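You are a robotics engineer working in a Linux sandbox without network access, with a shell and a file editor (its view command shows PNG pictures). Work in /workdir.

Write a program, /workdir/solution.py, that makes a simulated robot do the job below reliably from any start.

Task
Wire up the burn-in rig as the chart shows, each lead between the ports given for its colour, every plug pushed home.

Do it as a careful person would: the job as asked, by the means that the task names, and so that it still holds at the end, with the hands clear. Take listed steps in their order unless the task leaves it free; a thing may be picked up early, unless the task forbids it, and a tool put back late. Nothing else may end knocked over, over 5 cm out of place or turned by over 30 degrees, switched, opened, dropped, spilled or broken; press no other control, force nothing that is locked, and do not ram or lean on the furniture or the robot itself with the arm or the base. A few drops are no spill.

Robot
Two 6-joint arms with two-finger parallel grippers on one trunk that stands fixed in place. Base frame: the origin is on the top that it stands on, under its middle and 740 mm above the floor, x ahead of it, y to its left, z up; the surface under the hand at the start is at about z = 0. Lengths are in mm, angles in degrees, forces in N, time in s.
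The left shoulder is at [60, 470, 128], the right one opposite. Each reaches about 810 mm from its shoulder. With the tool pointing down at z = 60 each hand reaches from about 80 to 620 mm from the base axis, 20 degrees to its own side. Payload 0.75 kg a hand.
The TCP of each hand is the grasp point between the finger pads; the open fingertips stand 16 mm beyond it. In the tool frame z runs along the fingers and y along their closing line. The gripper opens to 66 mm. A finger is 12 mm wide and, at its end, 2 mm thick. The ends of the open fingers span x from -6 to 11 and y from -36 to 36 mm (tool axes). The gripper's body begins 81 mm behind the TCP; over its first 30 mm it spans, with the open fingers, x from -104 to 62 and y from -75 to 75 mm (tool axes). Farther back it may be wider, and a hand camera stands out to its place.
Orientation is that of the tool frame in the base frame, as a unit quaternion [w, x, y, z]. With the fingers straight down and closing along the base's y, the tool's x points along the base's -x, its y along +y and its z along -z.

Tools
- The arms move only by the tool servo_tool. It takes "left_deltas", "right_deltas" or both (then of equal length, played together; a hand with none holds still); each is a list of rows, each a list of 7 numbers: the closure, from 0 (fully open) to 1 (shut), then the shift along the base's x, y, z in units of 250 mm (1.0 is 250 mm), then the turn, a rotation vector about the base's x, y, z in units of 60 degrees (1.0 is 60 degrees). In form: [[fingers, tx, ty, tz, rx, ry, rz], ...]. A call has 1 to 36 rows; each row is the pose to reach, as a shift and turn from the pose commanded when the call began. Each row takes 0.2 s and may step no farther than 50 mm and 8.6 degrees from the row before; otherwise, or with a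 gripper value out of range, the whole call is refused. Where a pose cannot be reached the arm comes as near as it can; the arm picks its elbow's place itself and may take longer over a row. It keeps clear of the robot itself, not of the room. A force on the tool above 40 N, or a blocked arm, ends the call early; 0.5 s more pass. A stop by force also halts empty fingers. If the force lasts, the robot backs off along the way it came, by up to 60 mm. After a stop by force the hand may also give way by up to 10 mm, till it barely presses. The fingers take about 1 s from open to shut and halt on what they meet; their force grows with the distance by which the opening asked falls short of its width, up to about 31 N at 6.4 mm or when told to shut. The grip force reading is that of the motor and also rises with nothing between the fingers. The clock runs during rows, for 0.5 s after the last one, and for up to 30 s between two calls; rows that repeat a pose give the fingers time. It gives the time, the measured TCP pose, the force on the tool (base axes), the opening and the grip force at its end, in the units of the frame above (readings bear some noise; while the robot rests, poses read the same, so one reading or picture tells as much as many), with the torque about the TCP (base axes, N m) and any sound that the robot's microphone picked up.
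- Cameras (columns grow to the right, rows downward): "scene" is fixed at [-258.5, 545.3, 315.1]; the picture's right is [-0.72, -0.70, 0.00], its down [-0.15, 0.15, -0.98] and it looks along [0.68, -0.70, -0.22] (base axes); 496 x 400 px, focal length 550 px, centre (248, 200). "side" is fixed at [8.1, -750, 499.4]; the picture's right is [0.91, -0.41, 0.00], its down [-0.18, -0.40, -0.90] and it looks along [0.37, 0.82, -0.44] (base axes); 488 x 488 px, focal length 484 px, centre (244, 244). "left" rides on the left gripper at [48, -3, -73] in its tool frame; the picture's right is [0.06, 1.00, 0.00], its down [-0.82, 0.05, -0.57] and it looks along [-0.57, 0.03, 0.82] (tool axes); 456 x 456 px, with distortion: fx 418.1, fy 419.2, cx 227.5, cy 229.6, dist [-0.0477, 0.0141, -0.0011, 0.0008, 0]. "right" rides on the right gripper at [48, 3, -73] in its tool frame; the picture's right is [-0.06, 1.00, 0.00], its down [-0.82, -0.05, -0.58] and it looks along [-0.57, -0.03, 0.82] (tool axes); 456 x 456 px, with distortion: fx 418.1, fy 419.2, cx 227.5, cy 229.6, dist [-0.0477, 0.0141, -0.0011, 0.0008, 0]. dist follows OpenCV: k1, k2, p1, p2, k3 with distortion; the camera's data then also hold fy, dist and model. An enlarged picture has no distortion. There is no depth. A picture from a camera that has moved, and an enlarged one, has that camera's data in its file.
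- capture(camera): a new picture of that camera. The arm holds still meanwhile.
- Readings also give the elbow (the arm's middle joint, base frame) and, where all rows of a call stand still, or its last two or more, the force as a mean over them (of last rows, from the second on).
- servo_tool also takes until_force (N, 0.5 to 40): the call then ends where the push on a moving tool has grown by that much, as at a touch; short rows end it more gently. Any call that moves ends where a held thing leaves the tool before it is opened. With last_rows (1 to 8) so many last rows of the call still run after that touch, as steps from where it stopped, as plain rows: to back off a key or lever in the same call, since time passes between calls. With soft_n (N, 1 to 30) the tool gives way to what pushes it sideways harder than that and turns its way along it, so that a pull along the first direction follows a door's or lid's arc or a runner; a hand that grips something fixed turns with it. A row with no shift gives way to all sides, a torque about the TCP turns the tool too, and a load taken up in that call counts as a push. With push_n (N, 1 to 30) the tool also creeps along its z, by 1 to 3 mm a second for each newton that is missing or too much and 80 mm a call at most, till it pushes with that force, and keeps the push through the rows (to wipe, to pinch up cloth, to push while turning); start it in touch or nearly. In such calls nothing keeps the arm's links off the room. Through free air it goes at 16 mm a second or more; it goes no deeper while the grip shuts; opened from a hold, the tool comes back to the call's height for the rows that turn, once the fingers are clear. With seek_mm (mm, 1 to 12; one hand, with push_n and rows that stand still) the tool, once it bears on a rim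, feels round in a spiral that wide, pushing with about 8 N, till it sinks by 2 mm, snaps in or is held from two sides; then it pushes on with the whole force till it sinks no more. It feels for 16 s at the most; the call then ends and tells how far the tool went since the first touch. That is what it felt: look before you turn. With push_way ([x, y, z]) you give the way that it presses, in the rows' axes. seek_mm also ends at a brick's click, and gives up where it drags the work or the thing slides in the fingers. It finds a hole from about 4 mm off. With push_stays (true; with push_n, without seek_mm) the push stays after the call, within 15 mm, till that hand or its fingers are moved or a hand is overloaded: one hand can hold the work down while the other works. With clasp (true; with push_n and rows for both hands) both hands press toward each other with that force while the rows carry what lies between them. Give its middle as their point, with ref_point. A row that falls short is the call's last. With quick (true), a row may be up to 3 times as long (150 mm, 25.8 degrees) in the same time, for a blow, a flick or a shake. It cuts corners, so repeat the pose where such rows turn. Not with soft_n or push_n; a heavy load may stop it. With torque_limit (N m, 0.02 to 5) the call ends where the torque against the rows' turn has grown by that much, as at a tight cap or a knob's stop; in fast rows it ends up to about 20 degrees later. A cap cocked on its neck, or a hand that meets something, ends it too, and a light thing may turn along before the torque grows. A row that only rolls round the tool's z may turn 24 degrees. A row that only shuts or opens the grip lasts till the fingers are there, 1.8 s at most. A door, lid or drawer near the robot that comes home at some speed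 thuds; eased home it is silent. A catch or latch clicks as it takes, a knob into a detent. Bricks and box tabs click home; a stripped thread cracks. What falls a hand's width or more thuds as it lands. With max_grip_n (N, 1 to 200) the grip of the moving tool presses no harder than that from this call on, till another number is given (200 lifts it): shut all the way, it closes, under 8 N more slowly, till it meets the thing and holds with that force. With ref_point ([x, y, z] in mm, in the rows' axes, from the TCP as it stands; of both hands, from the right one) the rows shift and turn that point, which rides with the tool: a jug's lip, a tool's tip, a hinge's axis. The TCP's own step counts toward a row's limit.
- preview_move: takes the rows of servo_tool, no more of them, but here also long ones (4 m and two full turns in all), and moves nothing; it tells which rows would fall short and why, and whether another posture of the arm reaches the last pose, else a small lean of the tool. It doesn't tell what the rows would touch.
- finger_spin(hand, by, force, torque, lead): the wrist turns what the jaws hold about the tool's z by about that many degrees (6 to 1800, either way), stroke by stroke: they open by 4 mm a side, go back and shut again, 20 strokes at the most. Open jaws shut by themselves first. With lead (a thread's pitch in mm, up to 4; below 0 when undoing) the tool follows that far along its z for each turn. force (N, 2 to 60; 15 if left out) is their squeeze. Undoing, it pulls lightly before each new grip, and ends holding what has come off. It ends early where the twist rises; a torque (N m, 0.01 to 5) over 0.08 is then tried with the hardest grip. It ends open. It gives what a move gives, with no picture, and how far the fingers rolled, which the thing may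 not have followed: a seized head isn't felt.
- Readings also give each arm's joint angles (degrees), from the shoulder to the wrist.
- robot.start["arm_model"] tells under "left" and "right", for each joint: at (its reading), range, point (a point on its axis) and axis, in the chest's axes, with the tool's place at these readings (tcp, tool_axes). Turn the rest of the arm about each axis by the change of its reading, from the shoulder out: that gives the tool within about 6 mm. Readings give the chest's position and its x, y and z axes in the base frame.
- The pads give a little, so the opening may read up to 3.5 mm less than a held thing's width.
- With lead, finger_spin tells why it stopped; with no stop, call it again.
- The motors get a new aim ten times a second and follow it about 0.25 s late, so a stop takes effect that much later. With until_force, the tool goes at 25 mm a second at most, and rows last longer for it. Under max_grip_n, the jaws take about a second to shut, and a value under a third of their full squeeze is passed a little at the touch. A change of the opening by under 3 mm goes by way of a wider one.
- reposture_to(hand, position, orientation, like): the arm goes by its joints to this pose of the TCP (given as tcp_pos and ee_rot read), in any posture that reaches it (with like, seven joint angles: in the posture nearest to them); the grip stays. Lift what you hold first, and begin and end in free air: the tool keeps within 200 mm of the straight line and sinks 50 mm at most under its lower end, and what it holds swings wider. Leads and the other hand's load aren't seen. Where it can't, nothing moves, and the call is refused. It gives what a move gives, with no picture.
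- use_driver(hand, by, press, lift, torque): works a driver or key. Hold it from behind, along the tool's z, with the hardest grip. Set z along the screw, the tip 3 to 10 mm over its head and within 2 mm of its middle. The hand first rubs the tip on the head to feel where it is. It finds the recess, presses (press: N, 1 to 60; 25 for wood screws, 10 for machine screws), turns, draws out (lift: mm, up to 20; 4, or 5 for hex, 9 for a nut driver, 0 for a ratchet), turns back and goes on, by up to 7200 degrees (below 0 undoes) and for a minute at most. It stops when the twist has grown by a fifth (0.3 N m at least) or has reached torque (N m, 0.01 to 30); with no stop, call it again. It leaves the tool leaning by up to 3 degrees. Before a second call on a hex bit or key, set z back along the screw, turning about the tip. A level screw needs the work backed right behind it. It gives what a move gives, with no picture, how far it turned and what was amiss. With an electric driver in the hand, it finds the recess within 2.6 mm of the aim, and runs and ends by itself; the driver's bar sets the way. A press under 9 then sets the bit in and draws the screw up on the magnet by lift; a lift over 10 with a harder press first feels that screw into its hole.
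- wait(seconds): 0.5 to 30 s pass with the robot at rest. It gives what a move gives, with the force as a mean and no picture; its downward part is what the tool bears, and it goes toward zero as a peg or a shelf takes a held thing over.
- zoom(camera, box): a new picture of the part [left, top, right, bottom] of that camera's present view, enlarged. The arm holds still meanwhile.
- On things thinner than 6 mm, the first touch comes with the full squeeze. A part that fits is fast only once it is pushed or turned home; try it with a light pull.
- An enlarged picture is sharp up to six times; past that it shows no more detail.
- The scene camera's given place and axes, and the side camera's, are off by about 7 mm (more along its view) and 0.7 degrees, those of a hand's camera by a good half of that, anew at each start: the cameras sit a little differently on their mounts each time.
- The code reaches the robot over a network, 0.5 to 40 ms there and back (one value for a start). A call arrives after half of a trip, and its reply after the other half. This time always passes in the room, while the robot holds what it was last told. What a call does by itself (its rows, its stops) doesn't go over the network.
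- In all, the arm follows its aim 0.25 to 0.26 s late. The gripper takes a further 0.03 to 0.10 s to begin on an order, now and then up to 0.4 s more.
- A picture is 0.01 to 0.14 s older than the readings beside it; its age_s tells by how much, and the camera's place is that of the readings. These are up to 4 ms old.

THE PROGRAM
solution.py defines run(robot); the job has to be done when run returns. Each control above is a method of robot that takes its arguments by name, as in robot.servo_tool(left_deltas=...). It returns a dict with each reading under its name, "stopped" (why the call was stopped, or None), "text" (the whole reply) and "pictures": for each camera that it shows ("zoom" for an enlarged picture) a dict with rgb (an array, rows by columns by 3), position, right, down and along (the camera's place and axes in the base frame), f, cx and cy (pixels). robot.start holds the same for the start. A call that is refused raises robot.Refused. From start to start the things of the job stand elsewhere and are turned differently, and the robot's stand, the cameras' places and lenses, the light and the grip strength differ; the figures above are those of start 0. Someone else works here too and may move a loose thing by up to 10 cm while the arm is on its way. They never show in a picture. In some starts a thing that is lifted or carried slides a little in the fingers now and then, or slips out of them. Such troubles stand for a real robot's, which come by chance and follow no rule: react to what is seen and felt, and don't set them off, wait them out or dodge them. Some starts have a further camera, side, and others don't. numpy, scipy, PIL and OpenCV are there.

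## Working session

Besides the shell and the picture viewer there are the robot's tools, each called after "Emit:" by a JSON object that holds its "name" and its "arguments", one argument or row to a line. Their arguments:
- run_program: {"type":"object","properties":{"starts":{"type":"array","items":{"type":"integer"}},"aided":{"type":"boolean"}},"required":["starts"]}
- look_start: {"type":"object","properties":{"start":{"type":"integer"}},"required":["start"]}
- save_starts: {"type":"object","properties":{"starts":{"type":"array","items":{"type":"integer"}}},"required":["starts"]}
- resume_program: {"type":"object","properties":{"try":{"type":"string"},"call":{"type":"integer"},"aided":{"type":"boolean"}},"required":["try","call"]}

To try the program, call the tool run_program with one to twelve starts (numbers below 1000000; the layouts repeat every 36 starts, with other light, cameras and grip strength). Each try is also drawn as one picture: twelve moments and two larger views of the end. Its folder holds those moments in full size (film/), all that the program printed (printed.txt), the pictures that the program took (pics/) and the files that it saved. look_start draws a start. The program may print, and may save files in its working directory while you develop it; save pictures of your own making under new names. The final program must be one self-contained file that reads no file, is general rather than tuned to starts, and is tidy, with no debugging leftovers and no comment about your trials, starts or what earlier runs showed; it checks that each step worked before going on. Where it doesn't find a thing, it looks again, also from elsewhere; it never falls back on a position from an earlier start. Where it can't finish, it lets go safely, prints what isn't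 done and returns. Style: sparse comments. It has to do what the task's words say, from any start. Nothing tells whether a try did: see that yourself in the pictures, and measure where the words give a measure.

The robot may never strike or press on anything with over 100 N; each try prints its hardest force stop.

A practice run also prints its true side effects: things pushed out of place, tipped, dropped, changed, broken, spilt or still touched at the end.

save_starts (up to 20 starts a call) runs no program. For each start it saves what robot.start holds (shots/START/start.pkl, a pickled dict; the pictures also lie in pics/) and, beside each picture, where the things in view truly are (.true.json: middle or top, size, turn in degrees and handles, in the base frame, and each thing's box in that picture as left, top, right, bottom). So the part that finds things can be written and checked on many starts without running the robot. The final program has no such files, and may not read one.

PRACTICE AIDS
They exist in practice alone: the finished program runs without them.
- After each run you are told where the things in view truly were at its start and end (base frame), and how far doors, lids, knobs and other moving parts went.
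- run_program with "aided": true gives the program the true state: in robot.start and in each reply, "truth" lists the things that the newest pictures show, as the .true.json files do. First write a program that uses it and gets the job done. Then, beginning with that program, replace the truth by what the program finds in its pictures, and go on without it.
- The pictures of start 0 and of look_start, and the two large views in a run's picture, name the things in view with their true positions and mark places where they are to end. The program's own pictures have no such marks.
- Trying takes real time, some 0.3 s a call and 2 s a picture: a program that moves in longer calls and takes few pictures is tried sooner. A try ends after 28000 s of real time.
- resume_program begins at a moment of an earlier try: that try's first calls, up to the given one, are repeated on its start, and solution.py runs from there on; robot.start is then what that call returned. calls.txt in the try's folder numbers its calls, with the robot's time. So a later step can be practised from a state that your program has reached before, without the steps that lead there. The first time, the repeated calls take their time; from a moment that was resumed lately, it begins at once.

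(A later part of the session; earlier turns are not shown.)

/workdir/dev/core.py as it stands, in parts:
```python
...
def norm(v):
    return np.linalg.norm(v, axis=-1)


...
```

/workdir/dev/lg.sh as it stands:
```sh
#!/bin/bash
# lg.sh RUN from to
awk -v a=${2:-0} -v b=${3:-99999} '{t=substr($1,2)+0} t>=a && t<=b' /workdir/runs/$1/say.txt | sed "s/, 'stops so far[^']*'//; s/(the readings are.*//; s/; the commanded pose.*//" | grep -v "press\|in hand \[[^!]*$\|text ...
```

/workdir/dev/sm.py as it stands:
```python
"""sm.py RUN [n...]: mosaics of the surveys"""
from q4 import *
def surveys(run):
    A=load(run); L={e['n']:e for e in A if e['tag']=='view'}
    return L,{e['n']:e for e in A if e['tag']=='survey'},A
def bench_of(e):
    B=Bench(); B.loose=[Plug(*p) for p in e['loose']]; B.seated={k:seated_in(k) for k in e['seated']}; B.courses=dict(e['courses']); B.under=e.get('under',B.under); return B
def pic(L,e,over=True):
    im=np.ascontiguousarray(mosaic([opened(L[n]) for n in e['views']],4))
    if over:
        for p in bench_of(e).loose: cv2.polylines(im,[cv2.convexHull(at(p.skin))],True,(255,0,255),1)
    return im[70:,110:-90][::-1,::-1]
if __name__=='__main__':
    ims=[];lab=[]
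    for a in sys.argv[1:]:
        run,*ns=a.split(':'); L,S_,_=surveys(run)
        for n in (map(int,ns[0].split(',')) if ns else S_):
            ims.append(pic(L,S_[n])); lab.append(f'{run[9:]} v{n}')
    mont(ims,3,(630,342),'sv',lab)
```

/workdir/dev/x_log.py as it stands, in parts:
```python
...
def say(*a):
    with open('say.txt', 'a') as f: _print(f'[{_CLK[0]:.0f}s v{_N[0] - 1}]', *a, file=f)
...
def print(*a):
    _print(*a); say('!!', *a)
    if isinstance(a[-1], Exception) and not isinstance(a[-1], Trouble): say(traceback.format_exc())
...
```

```bash
cd /workdir/dev; cat r6.py; cat t1.py; for s in 25; do python3 t1.py 022_start$s; done
```

```text
from sm import *
ims=[];lab=[]
for a in sys.argv[1:]:
    run,ns=a.split(':'); L={e['n']:e for e in load(run if '_' in run else '013_start'+run) if e['tag']=='view'}
    for n in ns.split(','): ims.append(L[int(n)]['rgb']); lab.append(f'{run[-2:]} v{n}')
mont(ims,5,380,'sv',lab)
from sm import *
def sighted(port, views):
    home = seated_in(port)
    guesses = (home.at(home.T @ pose(x * X, turn(Z * yaw))) for x in (0, -6) for yaw in (0, -12, 12, -22, 22))
    return max((g.fitted(views, [2, 1, 1, 3, 4, 5]) for g in guesses), key=lambda p: p.score)
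for run in sys.argv[1:]:
    L,S_,A=surveys(run); out=[]
    for e in A:
        if e['tag']=='check' and e['n']<400:
            V=[opened(L[n]) for n in e['views']]
            for v in V: v.hide_fingers(66)
            p=sighted(e['port'],V); m=next(m for m in MARKS if m.name==e['port']); h=max(m.find(v,4)[1] for v in V)
            if p.score<.7 or h>.5 or abs(p.T[0,3])>.8: out.append(f"v{e['n']} {e['port']} d{(p.T[:3,3]-socket(e['port'])[:3,3]).round(1)} y{p.yaw:.0f} m{p.match:.2f} f{p.fill:.2f} h{h:.2f}")
    print(run,*out,sep='\n')
022_start25
v298 HUB DC d[ 1.2 -0.4 -0.6] y-2 m0.78 f0.97 h0.49
```

```bash
cd /workdir/dev; ./lg.sh 022_start25 520 1000 | cut -c1-220; grep -A8 "v138\]" ../runs/022_start25/say.txt | head -5; python3 r6.py 022_start25:137,138,139,140,152,153,154,297,298
```

```text
[560s v110] survey blac(-118,148,21) yela(-93,254,-9) yelc(-99,208,-10) blua(-67,-162,-78) bluc(-80,-206,-62) grek(-80,54,-11) grek(-87,-19,-16) whik(-69,-307,13) whik(-78,-262,12) !! missing ['black'
[560s v110]   under red<blu:1/1 blu<red:1/1 gre<red:1/1 gre<blu:0/2
[560s v110] PLAN blac(-118,148,21) SUPPLY OUT  outlook 2.5 real 992
[576s v113]   seen left black dc [-118.1, 148.0, 5.1] y21 r1 p-1 m0.97 f1.00
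[582s v114]   pick tilt 25 yaw 21 low 0.8 gap 24.0 run 0 back 0 cost 0.0 harm 0.0
[587s v114]   grip 10.5 11.7 5.7 low 0.2
[588s v114]   grip 2.2 10.9 32.0 low 0.1
[605s v115]   SEATED SUPPLY OUT 3
[608s v115] PLAN yelc(-99,208,-9) DOCK B IN park outlook 3.9 real 1076
[621s v118]   seen left yellow usb-c [-99.3, 208.3, 4.7] y-9 r1 p-1 m0.90 f1.00
[628s v119]   pick tilt 25 yaw -9 low 0.8 gap 25.0 run 0 back 0 cost 0.0 harm 0.0
[634s v119]   grip 11.5 12.7 3.9 low 2.3
[635s v119]   grip 2.2 11.7 33.1 low 2.6
[641s v119]   LAY yelc(-69,90,-5,m0.00)
[698s v134] survey blac(-108,109,3,m0.65) yela(-86,254,16,m0.59) yelc(-66,90,-10) blua(-67,-161,-78) bluc(-81,-204,-61) grek(-81,54,-10) grek(-85,-19,-16) whik(-79,-261,10) whik(-69,-306,13)
[698s v134]   under red<yel:1/1 red<blu:1/1 yel<bla:0/2 blu<red:1/1 gre<red:1/3 gre<blu:0/2
[698s v134] PLAN blac(-108,109,3,m0.65) HUB DC  outlook 5.8 real 1214
[711s v137]   seen left black dc [-108.2, 109.4, 5.1] y2 r-8 p2 m0.74 f0.94
[717s v138]   pick tilt 15 yaw 2 low 0.8 gap 22.0 run 18 back 0 cost 2.1 harm 1.0
[723s v138]   grip 10.5 11.7 5.8 low 0.4
[724s v138]   grip 2.2 10.9 31.7 low 0.4
[745s v139]   !! push failed
[747s v140]   in hand [-4.3  0.3 -2.3  0.  -8.7 -0.4]  !! slid
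[748s v140]   !! NOT SEATED HUB DC 3
[756s v140]   LAY blac(-176,202,-90,m0.00)
[785s v149] survey blac(-134,215,-69) yela(-56,267,7) yelc(-53,137,-17) blua(-71,-121,-80) bluc(-101,-141,-69) grek(-80,54,-10) grek(-87,-19,-16) whik(-69,-307,11) whik(-79,-262,12)
[785s v149]   under red<yel:1/1 red<blu:1/1 blu<red:1/1 gre<red:1/1 gre<blu:-1/1
[785s v149] PLAN blac(-134,215,-69) HUB DC  outlook 6.1 real 1434
[807s v152]   seen left black dc [-133.9, 214.1, 9.8] y-67 r12 p-11 m0.85 f1.00
[826s v153]   pick tilt 25 yaw -67 low 4.6 gap 24.0 run 0 back 0 cost 0.0 harm 0.0
[830s v153]   grip 10.5 15.1 19.3 low 5.1
[833s v153]   grip 10.5 10.9 3.2 low 11.7
[834s v153]   grip 2.2 9.9 27.1 low 12.3
[841s v154]   in hand [0. 0. 0. 0. 0. 0.] !! unsure 
[843s v154]   !! NOT SEATED HUB DC 3
[848s v154]   LAY blac(-119,220,28,m0.00)
[876s v163] survey blac(-112,229,22) yela(-55,266,14) yelc(-49,127,-8) blua(-71,-122,-81) bluc(-101,-141,-69) grek(-80,54,-11) grek(-87,-19,-17,m0.65) whik(-79,-262,12) whik(-69,-307,11)
[876s v163]   under bla<red:-1/1 bla<yel:-1/1 red<bla:-1/1 red<yel:1/1 red<blu:1/1 yel<bla:-1/1 blu<red:1/1 gre<red:1/1 gre<blu:-1/1
[876s v163] PLAN blac(-112,229,22) HUB DC  outlook 8.0 real 1606
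[894s v166]   seen left black dc [-112.4, 229.3, 5.6] y22 r-10 p-1 m0.85 f1.00
[899s v167]   pick tilt 25 yaw 22 low 0.8 gap 22.0 run -18 back 28.0 cost 2.1 harm 0.8
[905s v167]   grip 10.5 10.9 0.7 low 0.1
[906s v167]   grip 2.2 9.9 26.8 low 0.1
[920s v168]   SEATED HUB DC 4
[947s v177] survey yela(-55,266,14) yelc(-48,124,-11) blua(-71,-122,-82) bluc(-101,-141,-68) grek(-80,54,-11) grek(-87,-19,-17,m0.63) whik(-79,-262,12) whik(-70,-306,11)
[947s v177]   under bla<yel:-1/1 red<yel:1/1 red<blu:1/1 yel<bla:-1/1 blu<red:1/1 gre<red:1/1 gre<blu:-1/1
[947s v177] PLAN blua(-71,-122,-82) HUB 3  outlook 5.8 real 1725
[964s v180]   seen right blue usb-a [-70.6, -122.1, 5.1] y-81 r-2 p-0 m0.97 f1.00
[968s v181]   pick tilt 25 yaw -81 low 0.8 gap 29.0 run 0 back 0 cost 0.0 harm 0.0
[972s v181]   grip 15.5 16.6 4.3 low 0.5
[973s v181]   grip 2.2 15.9 28.0 low 0.3
[994s v182]   SEATED HUB 3 5
[997s v182] PLAN bluc(-90,-134,-39,m0.00) LOGGER USB  outlook 5.8 real 1819
[717s v138]   pick tilt 15 yaw 2 low 0.8 gap 22.0 run 18 back 0 cost 2.1 harm 1.0
[721s v138]   down [-91.1 111.1  18.5] [ 0.8 -0.5  1.1 -0.1  0.   0.2] [ 0.1 -1.7  1.6]
[723s v138]   grip 10.5 11.7 5.8 low 0.4
[724s v138]   grip 2.2 10.9 31.7 low 0.4
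[729s v139]   in hand [ 0.7 -0.   1.2  0.  -1.1 -0. ]  
```

View /workdir/v/sv.png

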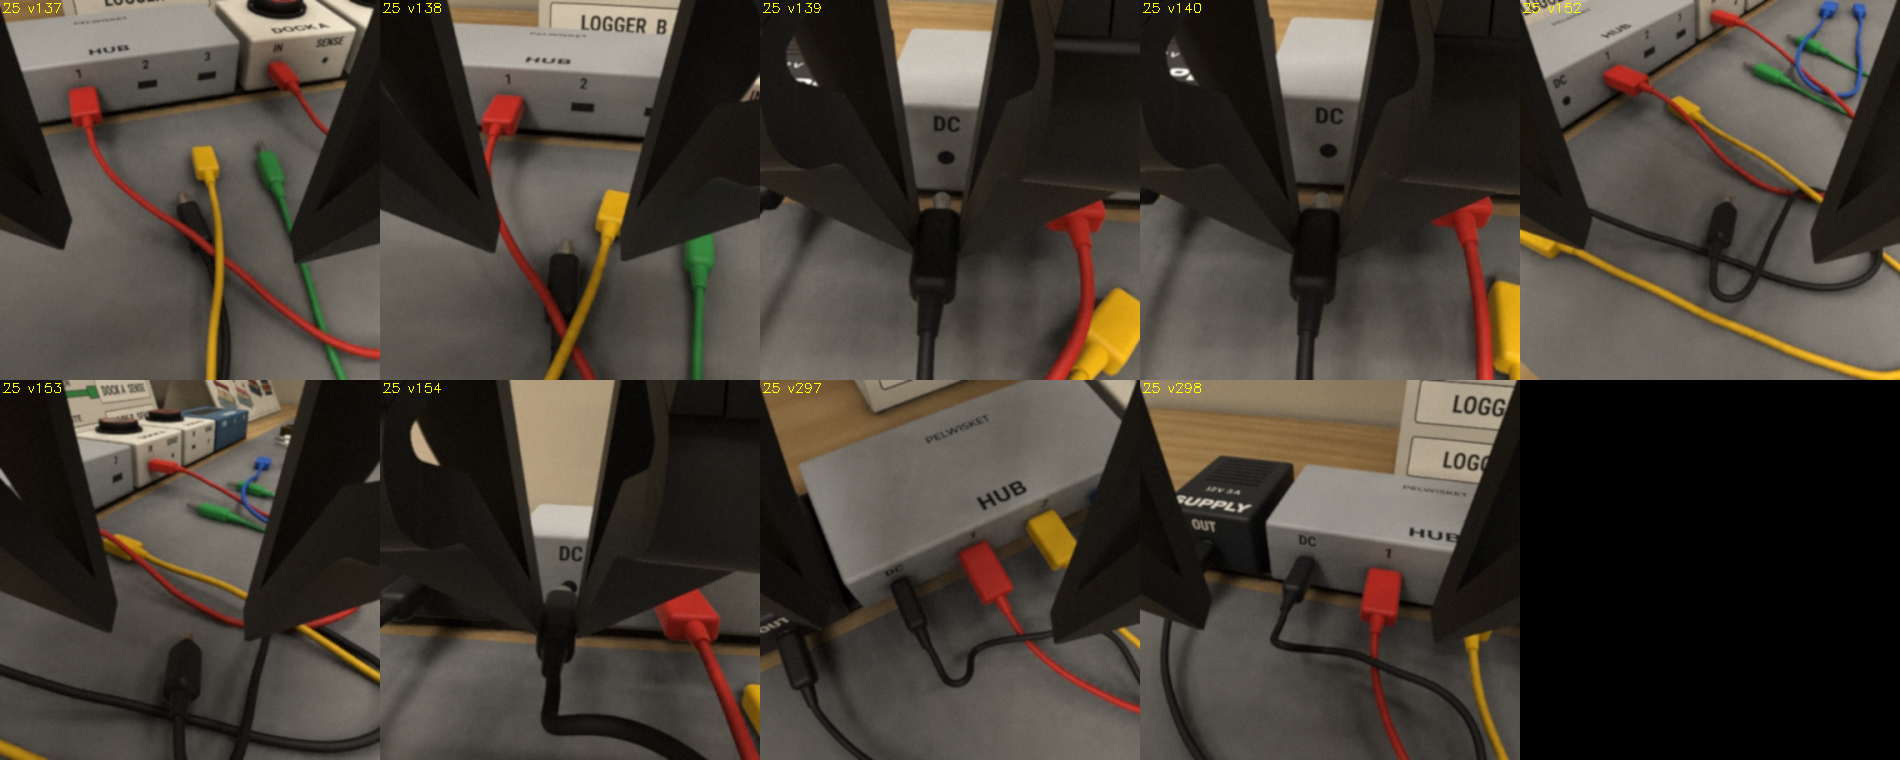

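```bash
cd /workdir/dev; awk '{t=substr($1,2)+0} t>=135 && t<=215' ../runs/022_start23/say.txt | cut -c1-200; echo; ./lg.sh 022_start12 385 430; echo; ./lg.sh 022_start12 900 1095; echo;  ./lg.sh 022_start2 130 370; python3 r6.py 022_start23:36,37,38 022_start12:80,81,177,178 022_start2:37,50,63
```

```text
[157s v36]   seen left red usb-a [-128.8, -13.6, 5.1] y-5 r-1 p0 m0.79 f0.99
[166s v37]   pick tilt 32 yaw -5 low 0.8 gap 29.0 run 0 back 0 cost 0.1 harm 0.0
[168s v37]   !! blocked [-134.3  -13.1   19. ] [ 0.4 -3.2  5.1 -1.2 -0.1 -0.1] [-0.6  0.6  0.8]
[173s v37]   !! blocked [-134.3  -13.1   19. ] [ 1.  -1.6  5.3 -0.6 -0.1 -0.3] [-1.6  5.7  0.8]
[180s v37]   !! blocked [-134.3  -13.1   19. ] [ 0.3 -2.3  7.1 -1.  -0.3 -0.3] [ 0.6 -0.9  0. ]
[181s v37]   grip 15.5 16.4 7.8 low 5.2
[182s v37]   grip 2.2 16.0 28.3 low 5.1
[188s v38]   in hand [ 1.   0.1  0.1 -0.  -0.1 -0.1]  
[194s v38]   press 3.0 [-4.2 -0.6  1.1 -0.3  0.4 -0.1] [-8.4  4.4  1.4]
[195s v38]   press 6.0 [-0.4 -0.1  1.2 -0.5  0.4  0.1] [-9.8  2.5  0.6]
[196s v38]   text None ['heard: snap']
[196s v38]   press 9.0 [ 1.3 -0.   0.9 -0.4  0.6  0.3] [-16.3   2.7   1.3]
[196s v38]   SEATED HUB 1 1
[199s v38] PLAN redc(-133,-69,-53,m0.00) DOCK A IN  outlook 2.6 real 402
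[213s v41]   seen right red usb-c [-125.5, -48.2, 4.3] y-33 r-2 p1 m0.98 f1.00

[402s v80]   seen right red usb-c [-46.5, -65.8, 4.9] y10 r4 p1 m0.95 f1.00
[410s v81]   pick tilt 25 yaw 10 low 0.8 gap 20.0 run 0 back 0 cost 2.6 harm 1.7
[413s v81]   !! blocked [-49.7 -68.9  19. ] [ 1.5  1.9  8.2  0.9 -0.6  0.2] [-6.2 -4.5  8.7]
[415s v81]   !! blocked [-49.7 -68.9  19. ] [ 1.2  1.7  7.8  0.9 -0.6  0.2] [-6.  -4.1  8.5]
[418s v81]   !! blocked [-49.7 -68.9  19. ] [ 1.1  1.1  6.4  0.4 -0.7  0.1] [-4.4 -3.4  6.5]
[419s v81]   grip 11.5 12.6 5.4 low 5.6
[420s v81]   grip 2.2 12.0 18.5 low 5.5
[426s v81]   LAY redc(-81,-84,3,m0.00)

[924s v173] survey blua(-140,-110,58) bluc(-124,-113,61)
[924s v173]   under blu<gre:0/2 blu<whi:-2/2 whi<blu:-2/2
[924s v173] PLAN blua(-140,-110,58) HUB 3  outlook 0.4 real 1580
[939s v176]   seen right blue usb-a [-140.2, -110.5, 4.9] y57 r2 p0 m0.96 f1.00
[944s v177]   pick tilt 25 yaw 57 low 0.8 gap 24.0 run 0 back 28.0 cost 2.7 harm 1.5
[947s v177]   !! blocked [-144.2 -112.2   19. ] [ 0.7  0.9  5.3  0.7 -0.4  0.4] [-5.9 -6.1 11.9]
[952s v177]   grip 15.5 16.5 5.5 low -0.2
[953s v177]   grip 2.2 16.2 19.7 low -0.2
[973s v178]   SEATED HUB 3 11
[976s v178] PLAN bluc(-118,-154,-48,m0.00) LOGGER USB  outlook 1.6 real 1695
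[988s v181] !! unseen in inspect
[1029s v193] survey !! missing ['blue']
[1029s v193]   under
[1029s v193] check 1
[1040s v195]   !! port LOGGER USB EMPTY
[1040s v195] checked False
[1080s v207] survey bluc(-84,-54,99,m0.62)
[1080s v207]   under red<blu:-1/1 yel<blu:-1/1 blu<whi:2/2 gre<blu:-1/1 whi<blu:2/2
[1080s v207] PLAN bluc(-84,-54,99,m0.62) LOGGER USB  outlook 2.7 real 1837
[1094s v210]   seen right blue usb-c [-84.4, -53.6, 8.2] y98 r-2 p-15 m0.82 f0.86

[134s v33] survey blac(-107,159,-15) blac(-102,119,-13) reda(-113,-9,-8) redc(-119,-55,-9) yela(-70,260,15) yelc(-85,221,20) blua(-67,-92,-14) bluc(-77,-137,-14) grek(-50,-26,-4) grek(-82,71,9) whik(-
[134s v33]   under bla<yel:-1/1 yel<bla:-1/1 gre<red:1/1
[134s v33] PLAN reda(-113,-9,-8) HUB 1  outlook 6.0 real 298
[156s v36]   seen left red usb-a [-113.6, -9.1, 4.7] y-9 r1 p0 m0.97 f1.00
[162s v37]   pick tilt 25 yaw -9 low 0.8 gap 29.0 run 0 back 0 cost 0.0 harm 0.0
[168s v37]   grip 15.5 17.8 5.5 low 1.9
[172s v37]   grip 15.5 17.7 6.1 low 2.5
[172s v37] !! Trying again: something is caught with the red plug
[199s v46] survey blac(-103,120,-13) blac(-107,159,-14) reda(-114,-5,-9) redc(-120,-55,-9) yela(-71,260,15) yelc(-86,221,19) blua(-69,-91,-13) bluc(-78,-136,-14) grek(-53,-27,-9) grek(-81,72,9) whik(-
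[199s v46]   under bla<yel:1/1 yel<bla:1/1 gre<red:1/1
[199s v46] PLAN reda(-114,-5,-9) HUB 1  outlook 6.0 real 401
[221s v49]   seen left red usb-a [-113.8, -5.9, 4.5] y-9 r0 p-0 m0.94 f1.00
[227s v50]   pick tilt 25 yaw -9 low 0.8 gap 29.0 run 0 back 0 cost 0.0 harm 0.0
[234s v50]   grip 15.5 17.9 6.5 low 1.1
[237s v50]   grip 15.5 17.9 5.5 low 1.0
[237s v50] !! Trying again: something is caught with the red plug
[265s v59] survey blac(-103,120,-14) blac(-108,159,-15) reda(-113,-4,-9) redc(-118,-55,-9) yela(-71,260,15) yelc(-85,221,19) blua(-66,-92,-14) bluc(-76,-137,-14) grek(-54,-28,-11) grek(-81,72,9) whik(
[265s v59]   under bla<yel:1/1 yel<bla:1/1 gre<red:1/1
[265s v59] PLAN reda(-113,-4,-9) HUB 1  outlook 6.0 real 498
[287s v62]   seen left red usb-a [-113.5, -4.6, 4.6] y-9 r1 p0 m0.96 f1.00
[293s v63]   pick tilt 25 yaw -9 low 0.8 gap 17.0 run 0 back 0 cost 1.4 harm 0.0 BOOT
[296s v63]   NUDGE
[297s v63]   grip 2.2 3.1 3.5 low 0.8
[299s v63]   LAY reda(-113,17,-9,m-0.00)
[301s v63]   grip 12.1 12.1 0.0 low 1.5
[327s v72] survey blac(-102,120,-13) blac(-107,159,-14) reda(-115,19,-5) redc(-117,-54,-9) yela(-71,260,15) yelc(-85,221,20) blua(-65,-91,-14) bluc(-75,-137,-14) grek(-81,72,9) grek(-54,-28,-11) whik(
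[327s v72]   under bla<yel:1/1 yel<bla:1/1 gre<red:-1/1
[327s v72] PLAN reda(-115,19,-5) HUB 1  outlook 5.2 real 584
[350s v75]   seen left red usb-a [-115.1, 18.9, 4.8] y-5 r-0 p0 m0.98 f1.00
[357s v76]   pick tilt 25 yaw -5 low 0.8 gap 29.0 run 0 back 0 cost 0.0 harm 0.0
[360s v76]   grip 15.5 16.8 4.1 low 0.5
[361s v76]   grip 2.2 15.9 26.9 low 0.4
```

View /workdir/v/sv.png

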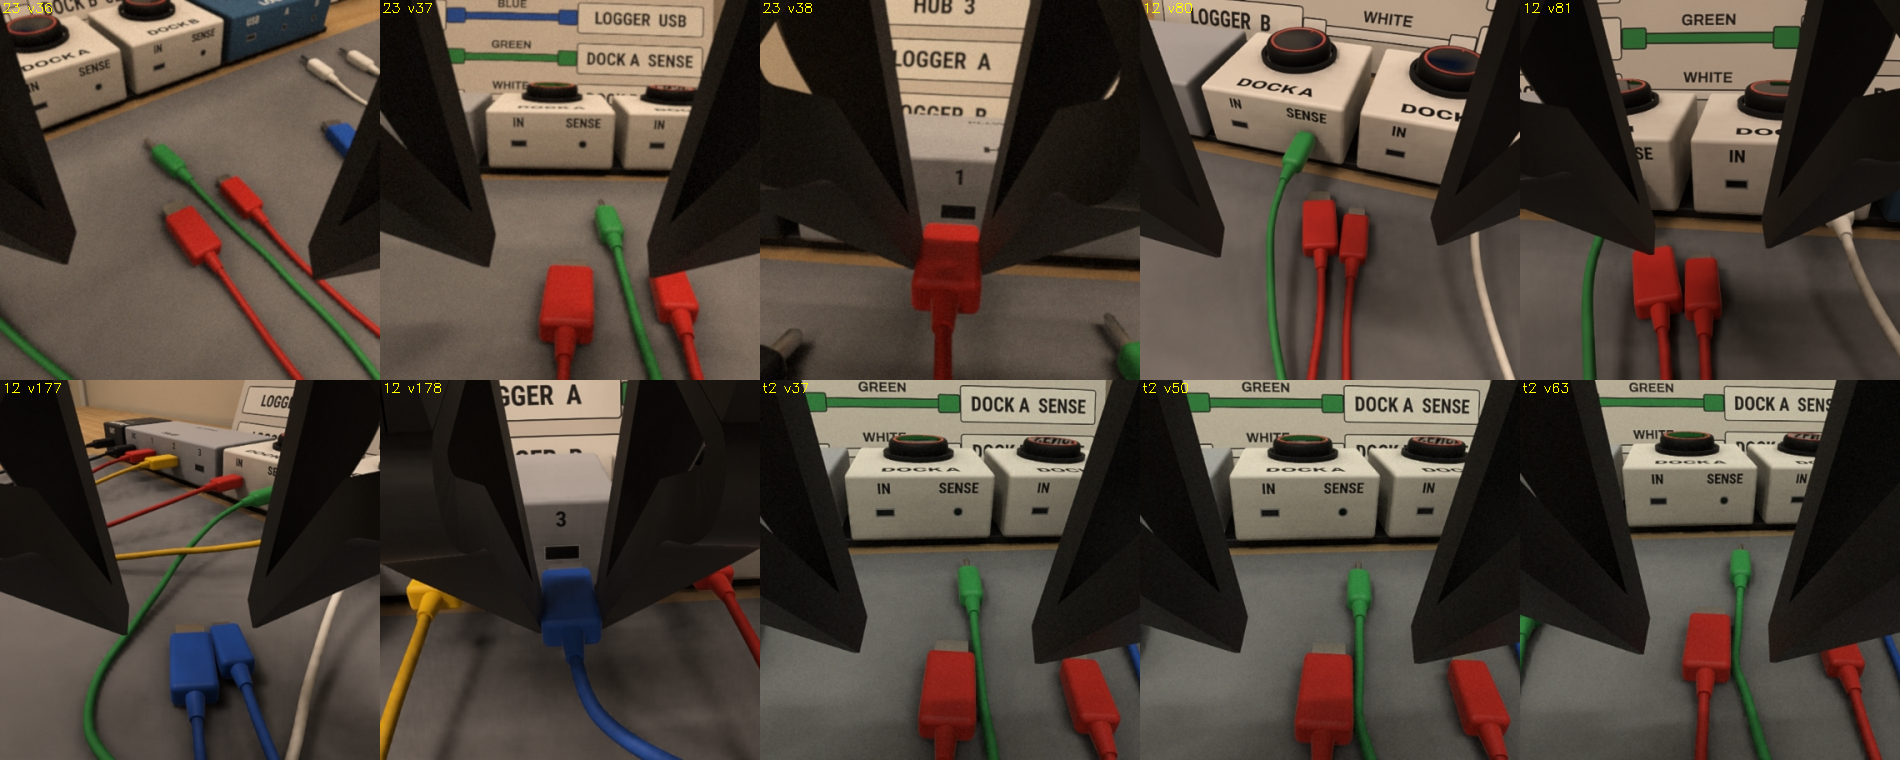

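```bash
cd /workdir; python3 - <<'E'
import re,glob,numpy as np
R=[]
for f in sorted(glob.glob('runs/022_*/say.txt')+glob.glob('runs/017_*/say.txt')):
    for l in open(f):
        if '  down [' in l or 'blocked [' in l:
            g=[np.array(x.split(),float) for x in re.findall(r'\[([-\d. ]+)\]',l)]
            if len(g)==3: R.append(np.r_['blocked' in l,g[1][2],g[2]])
R=np.array(R); np.set_printoptions(suppress=True,precision=1,linewidth=150)
ok=R[R[:,0]==0]; print(len(ok),np.percentile(ok[:,4],[0,5,50,90,95,99,100]),np.percentile(np.linalg.norm(ok[:,2:],axis=1),[0,5,50,90,95,99,100]),np.percentile(ok[:,1],[0,1,5,50,95,99,100]))
print(R[R[:,0]==1])
E
awk 'length>120{print FILENAME":"FNR": "length}' src/*.py
```

```text
304 [-0.6  0.   1.1  3.5  5.1 10.4 17.8] [ 0.3  1.1  2.9  6.   7.7 11.2 20.5] [-4.3 -1.7 -0.9  0.2  1.5  4.9  8.2]
[[ 1.   8.2 -6.2 -4.5  8.7]
 [ 1.   7.8 -6.  -4.1  8.5]
 [ 1.   6.4 -4.4 -3.4  6.5]
 [ 1.   5.3 -5.9 -6.1 11.9]
 [ 1.   5.1 -0.6  0.6  0.8]
 [ 1.   5.3 -1.6  5.7  0.8]
 [ 1.   7.1  0.6 -0.9  0. ]]
src/c_arm.py:215: 121
src/c_arm.py:279: 121
src/d_plug.py:78: 122
src/d_plug.py:148: 122
src/e_clutter.py:92: 121
src/e_clutter.py:110: 126
src/f_bench.py:15: 121
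src/f_bench.py:129: 121
src/f_bench.py:135: 127
src/f_bench.py:166: 121
src/f_bench.py:217: 128
src/f_bench.py:229: 127
src/f_bench.py:247: 133
src/g_job.py:3: 124
src/g_job.py:100: 123
src/g_job.py:273: 122
src/g_job.py:400: 123
src/g_job.py:423: 124
```

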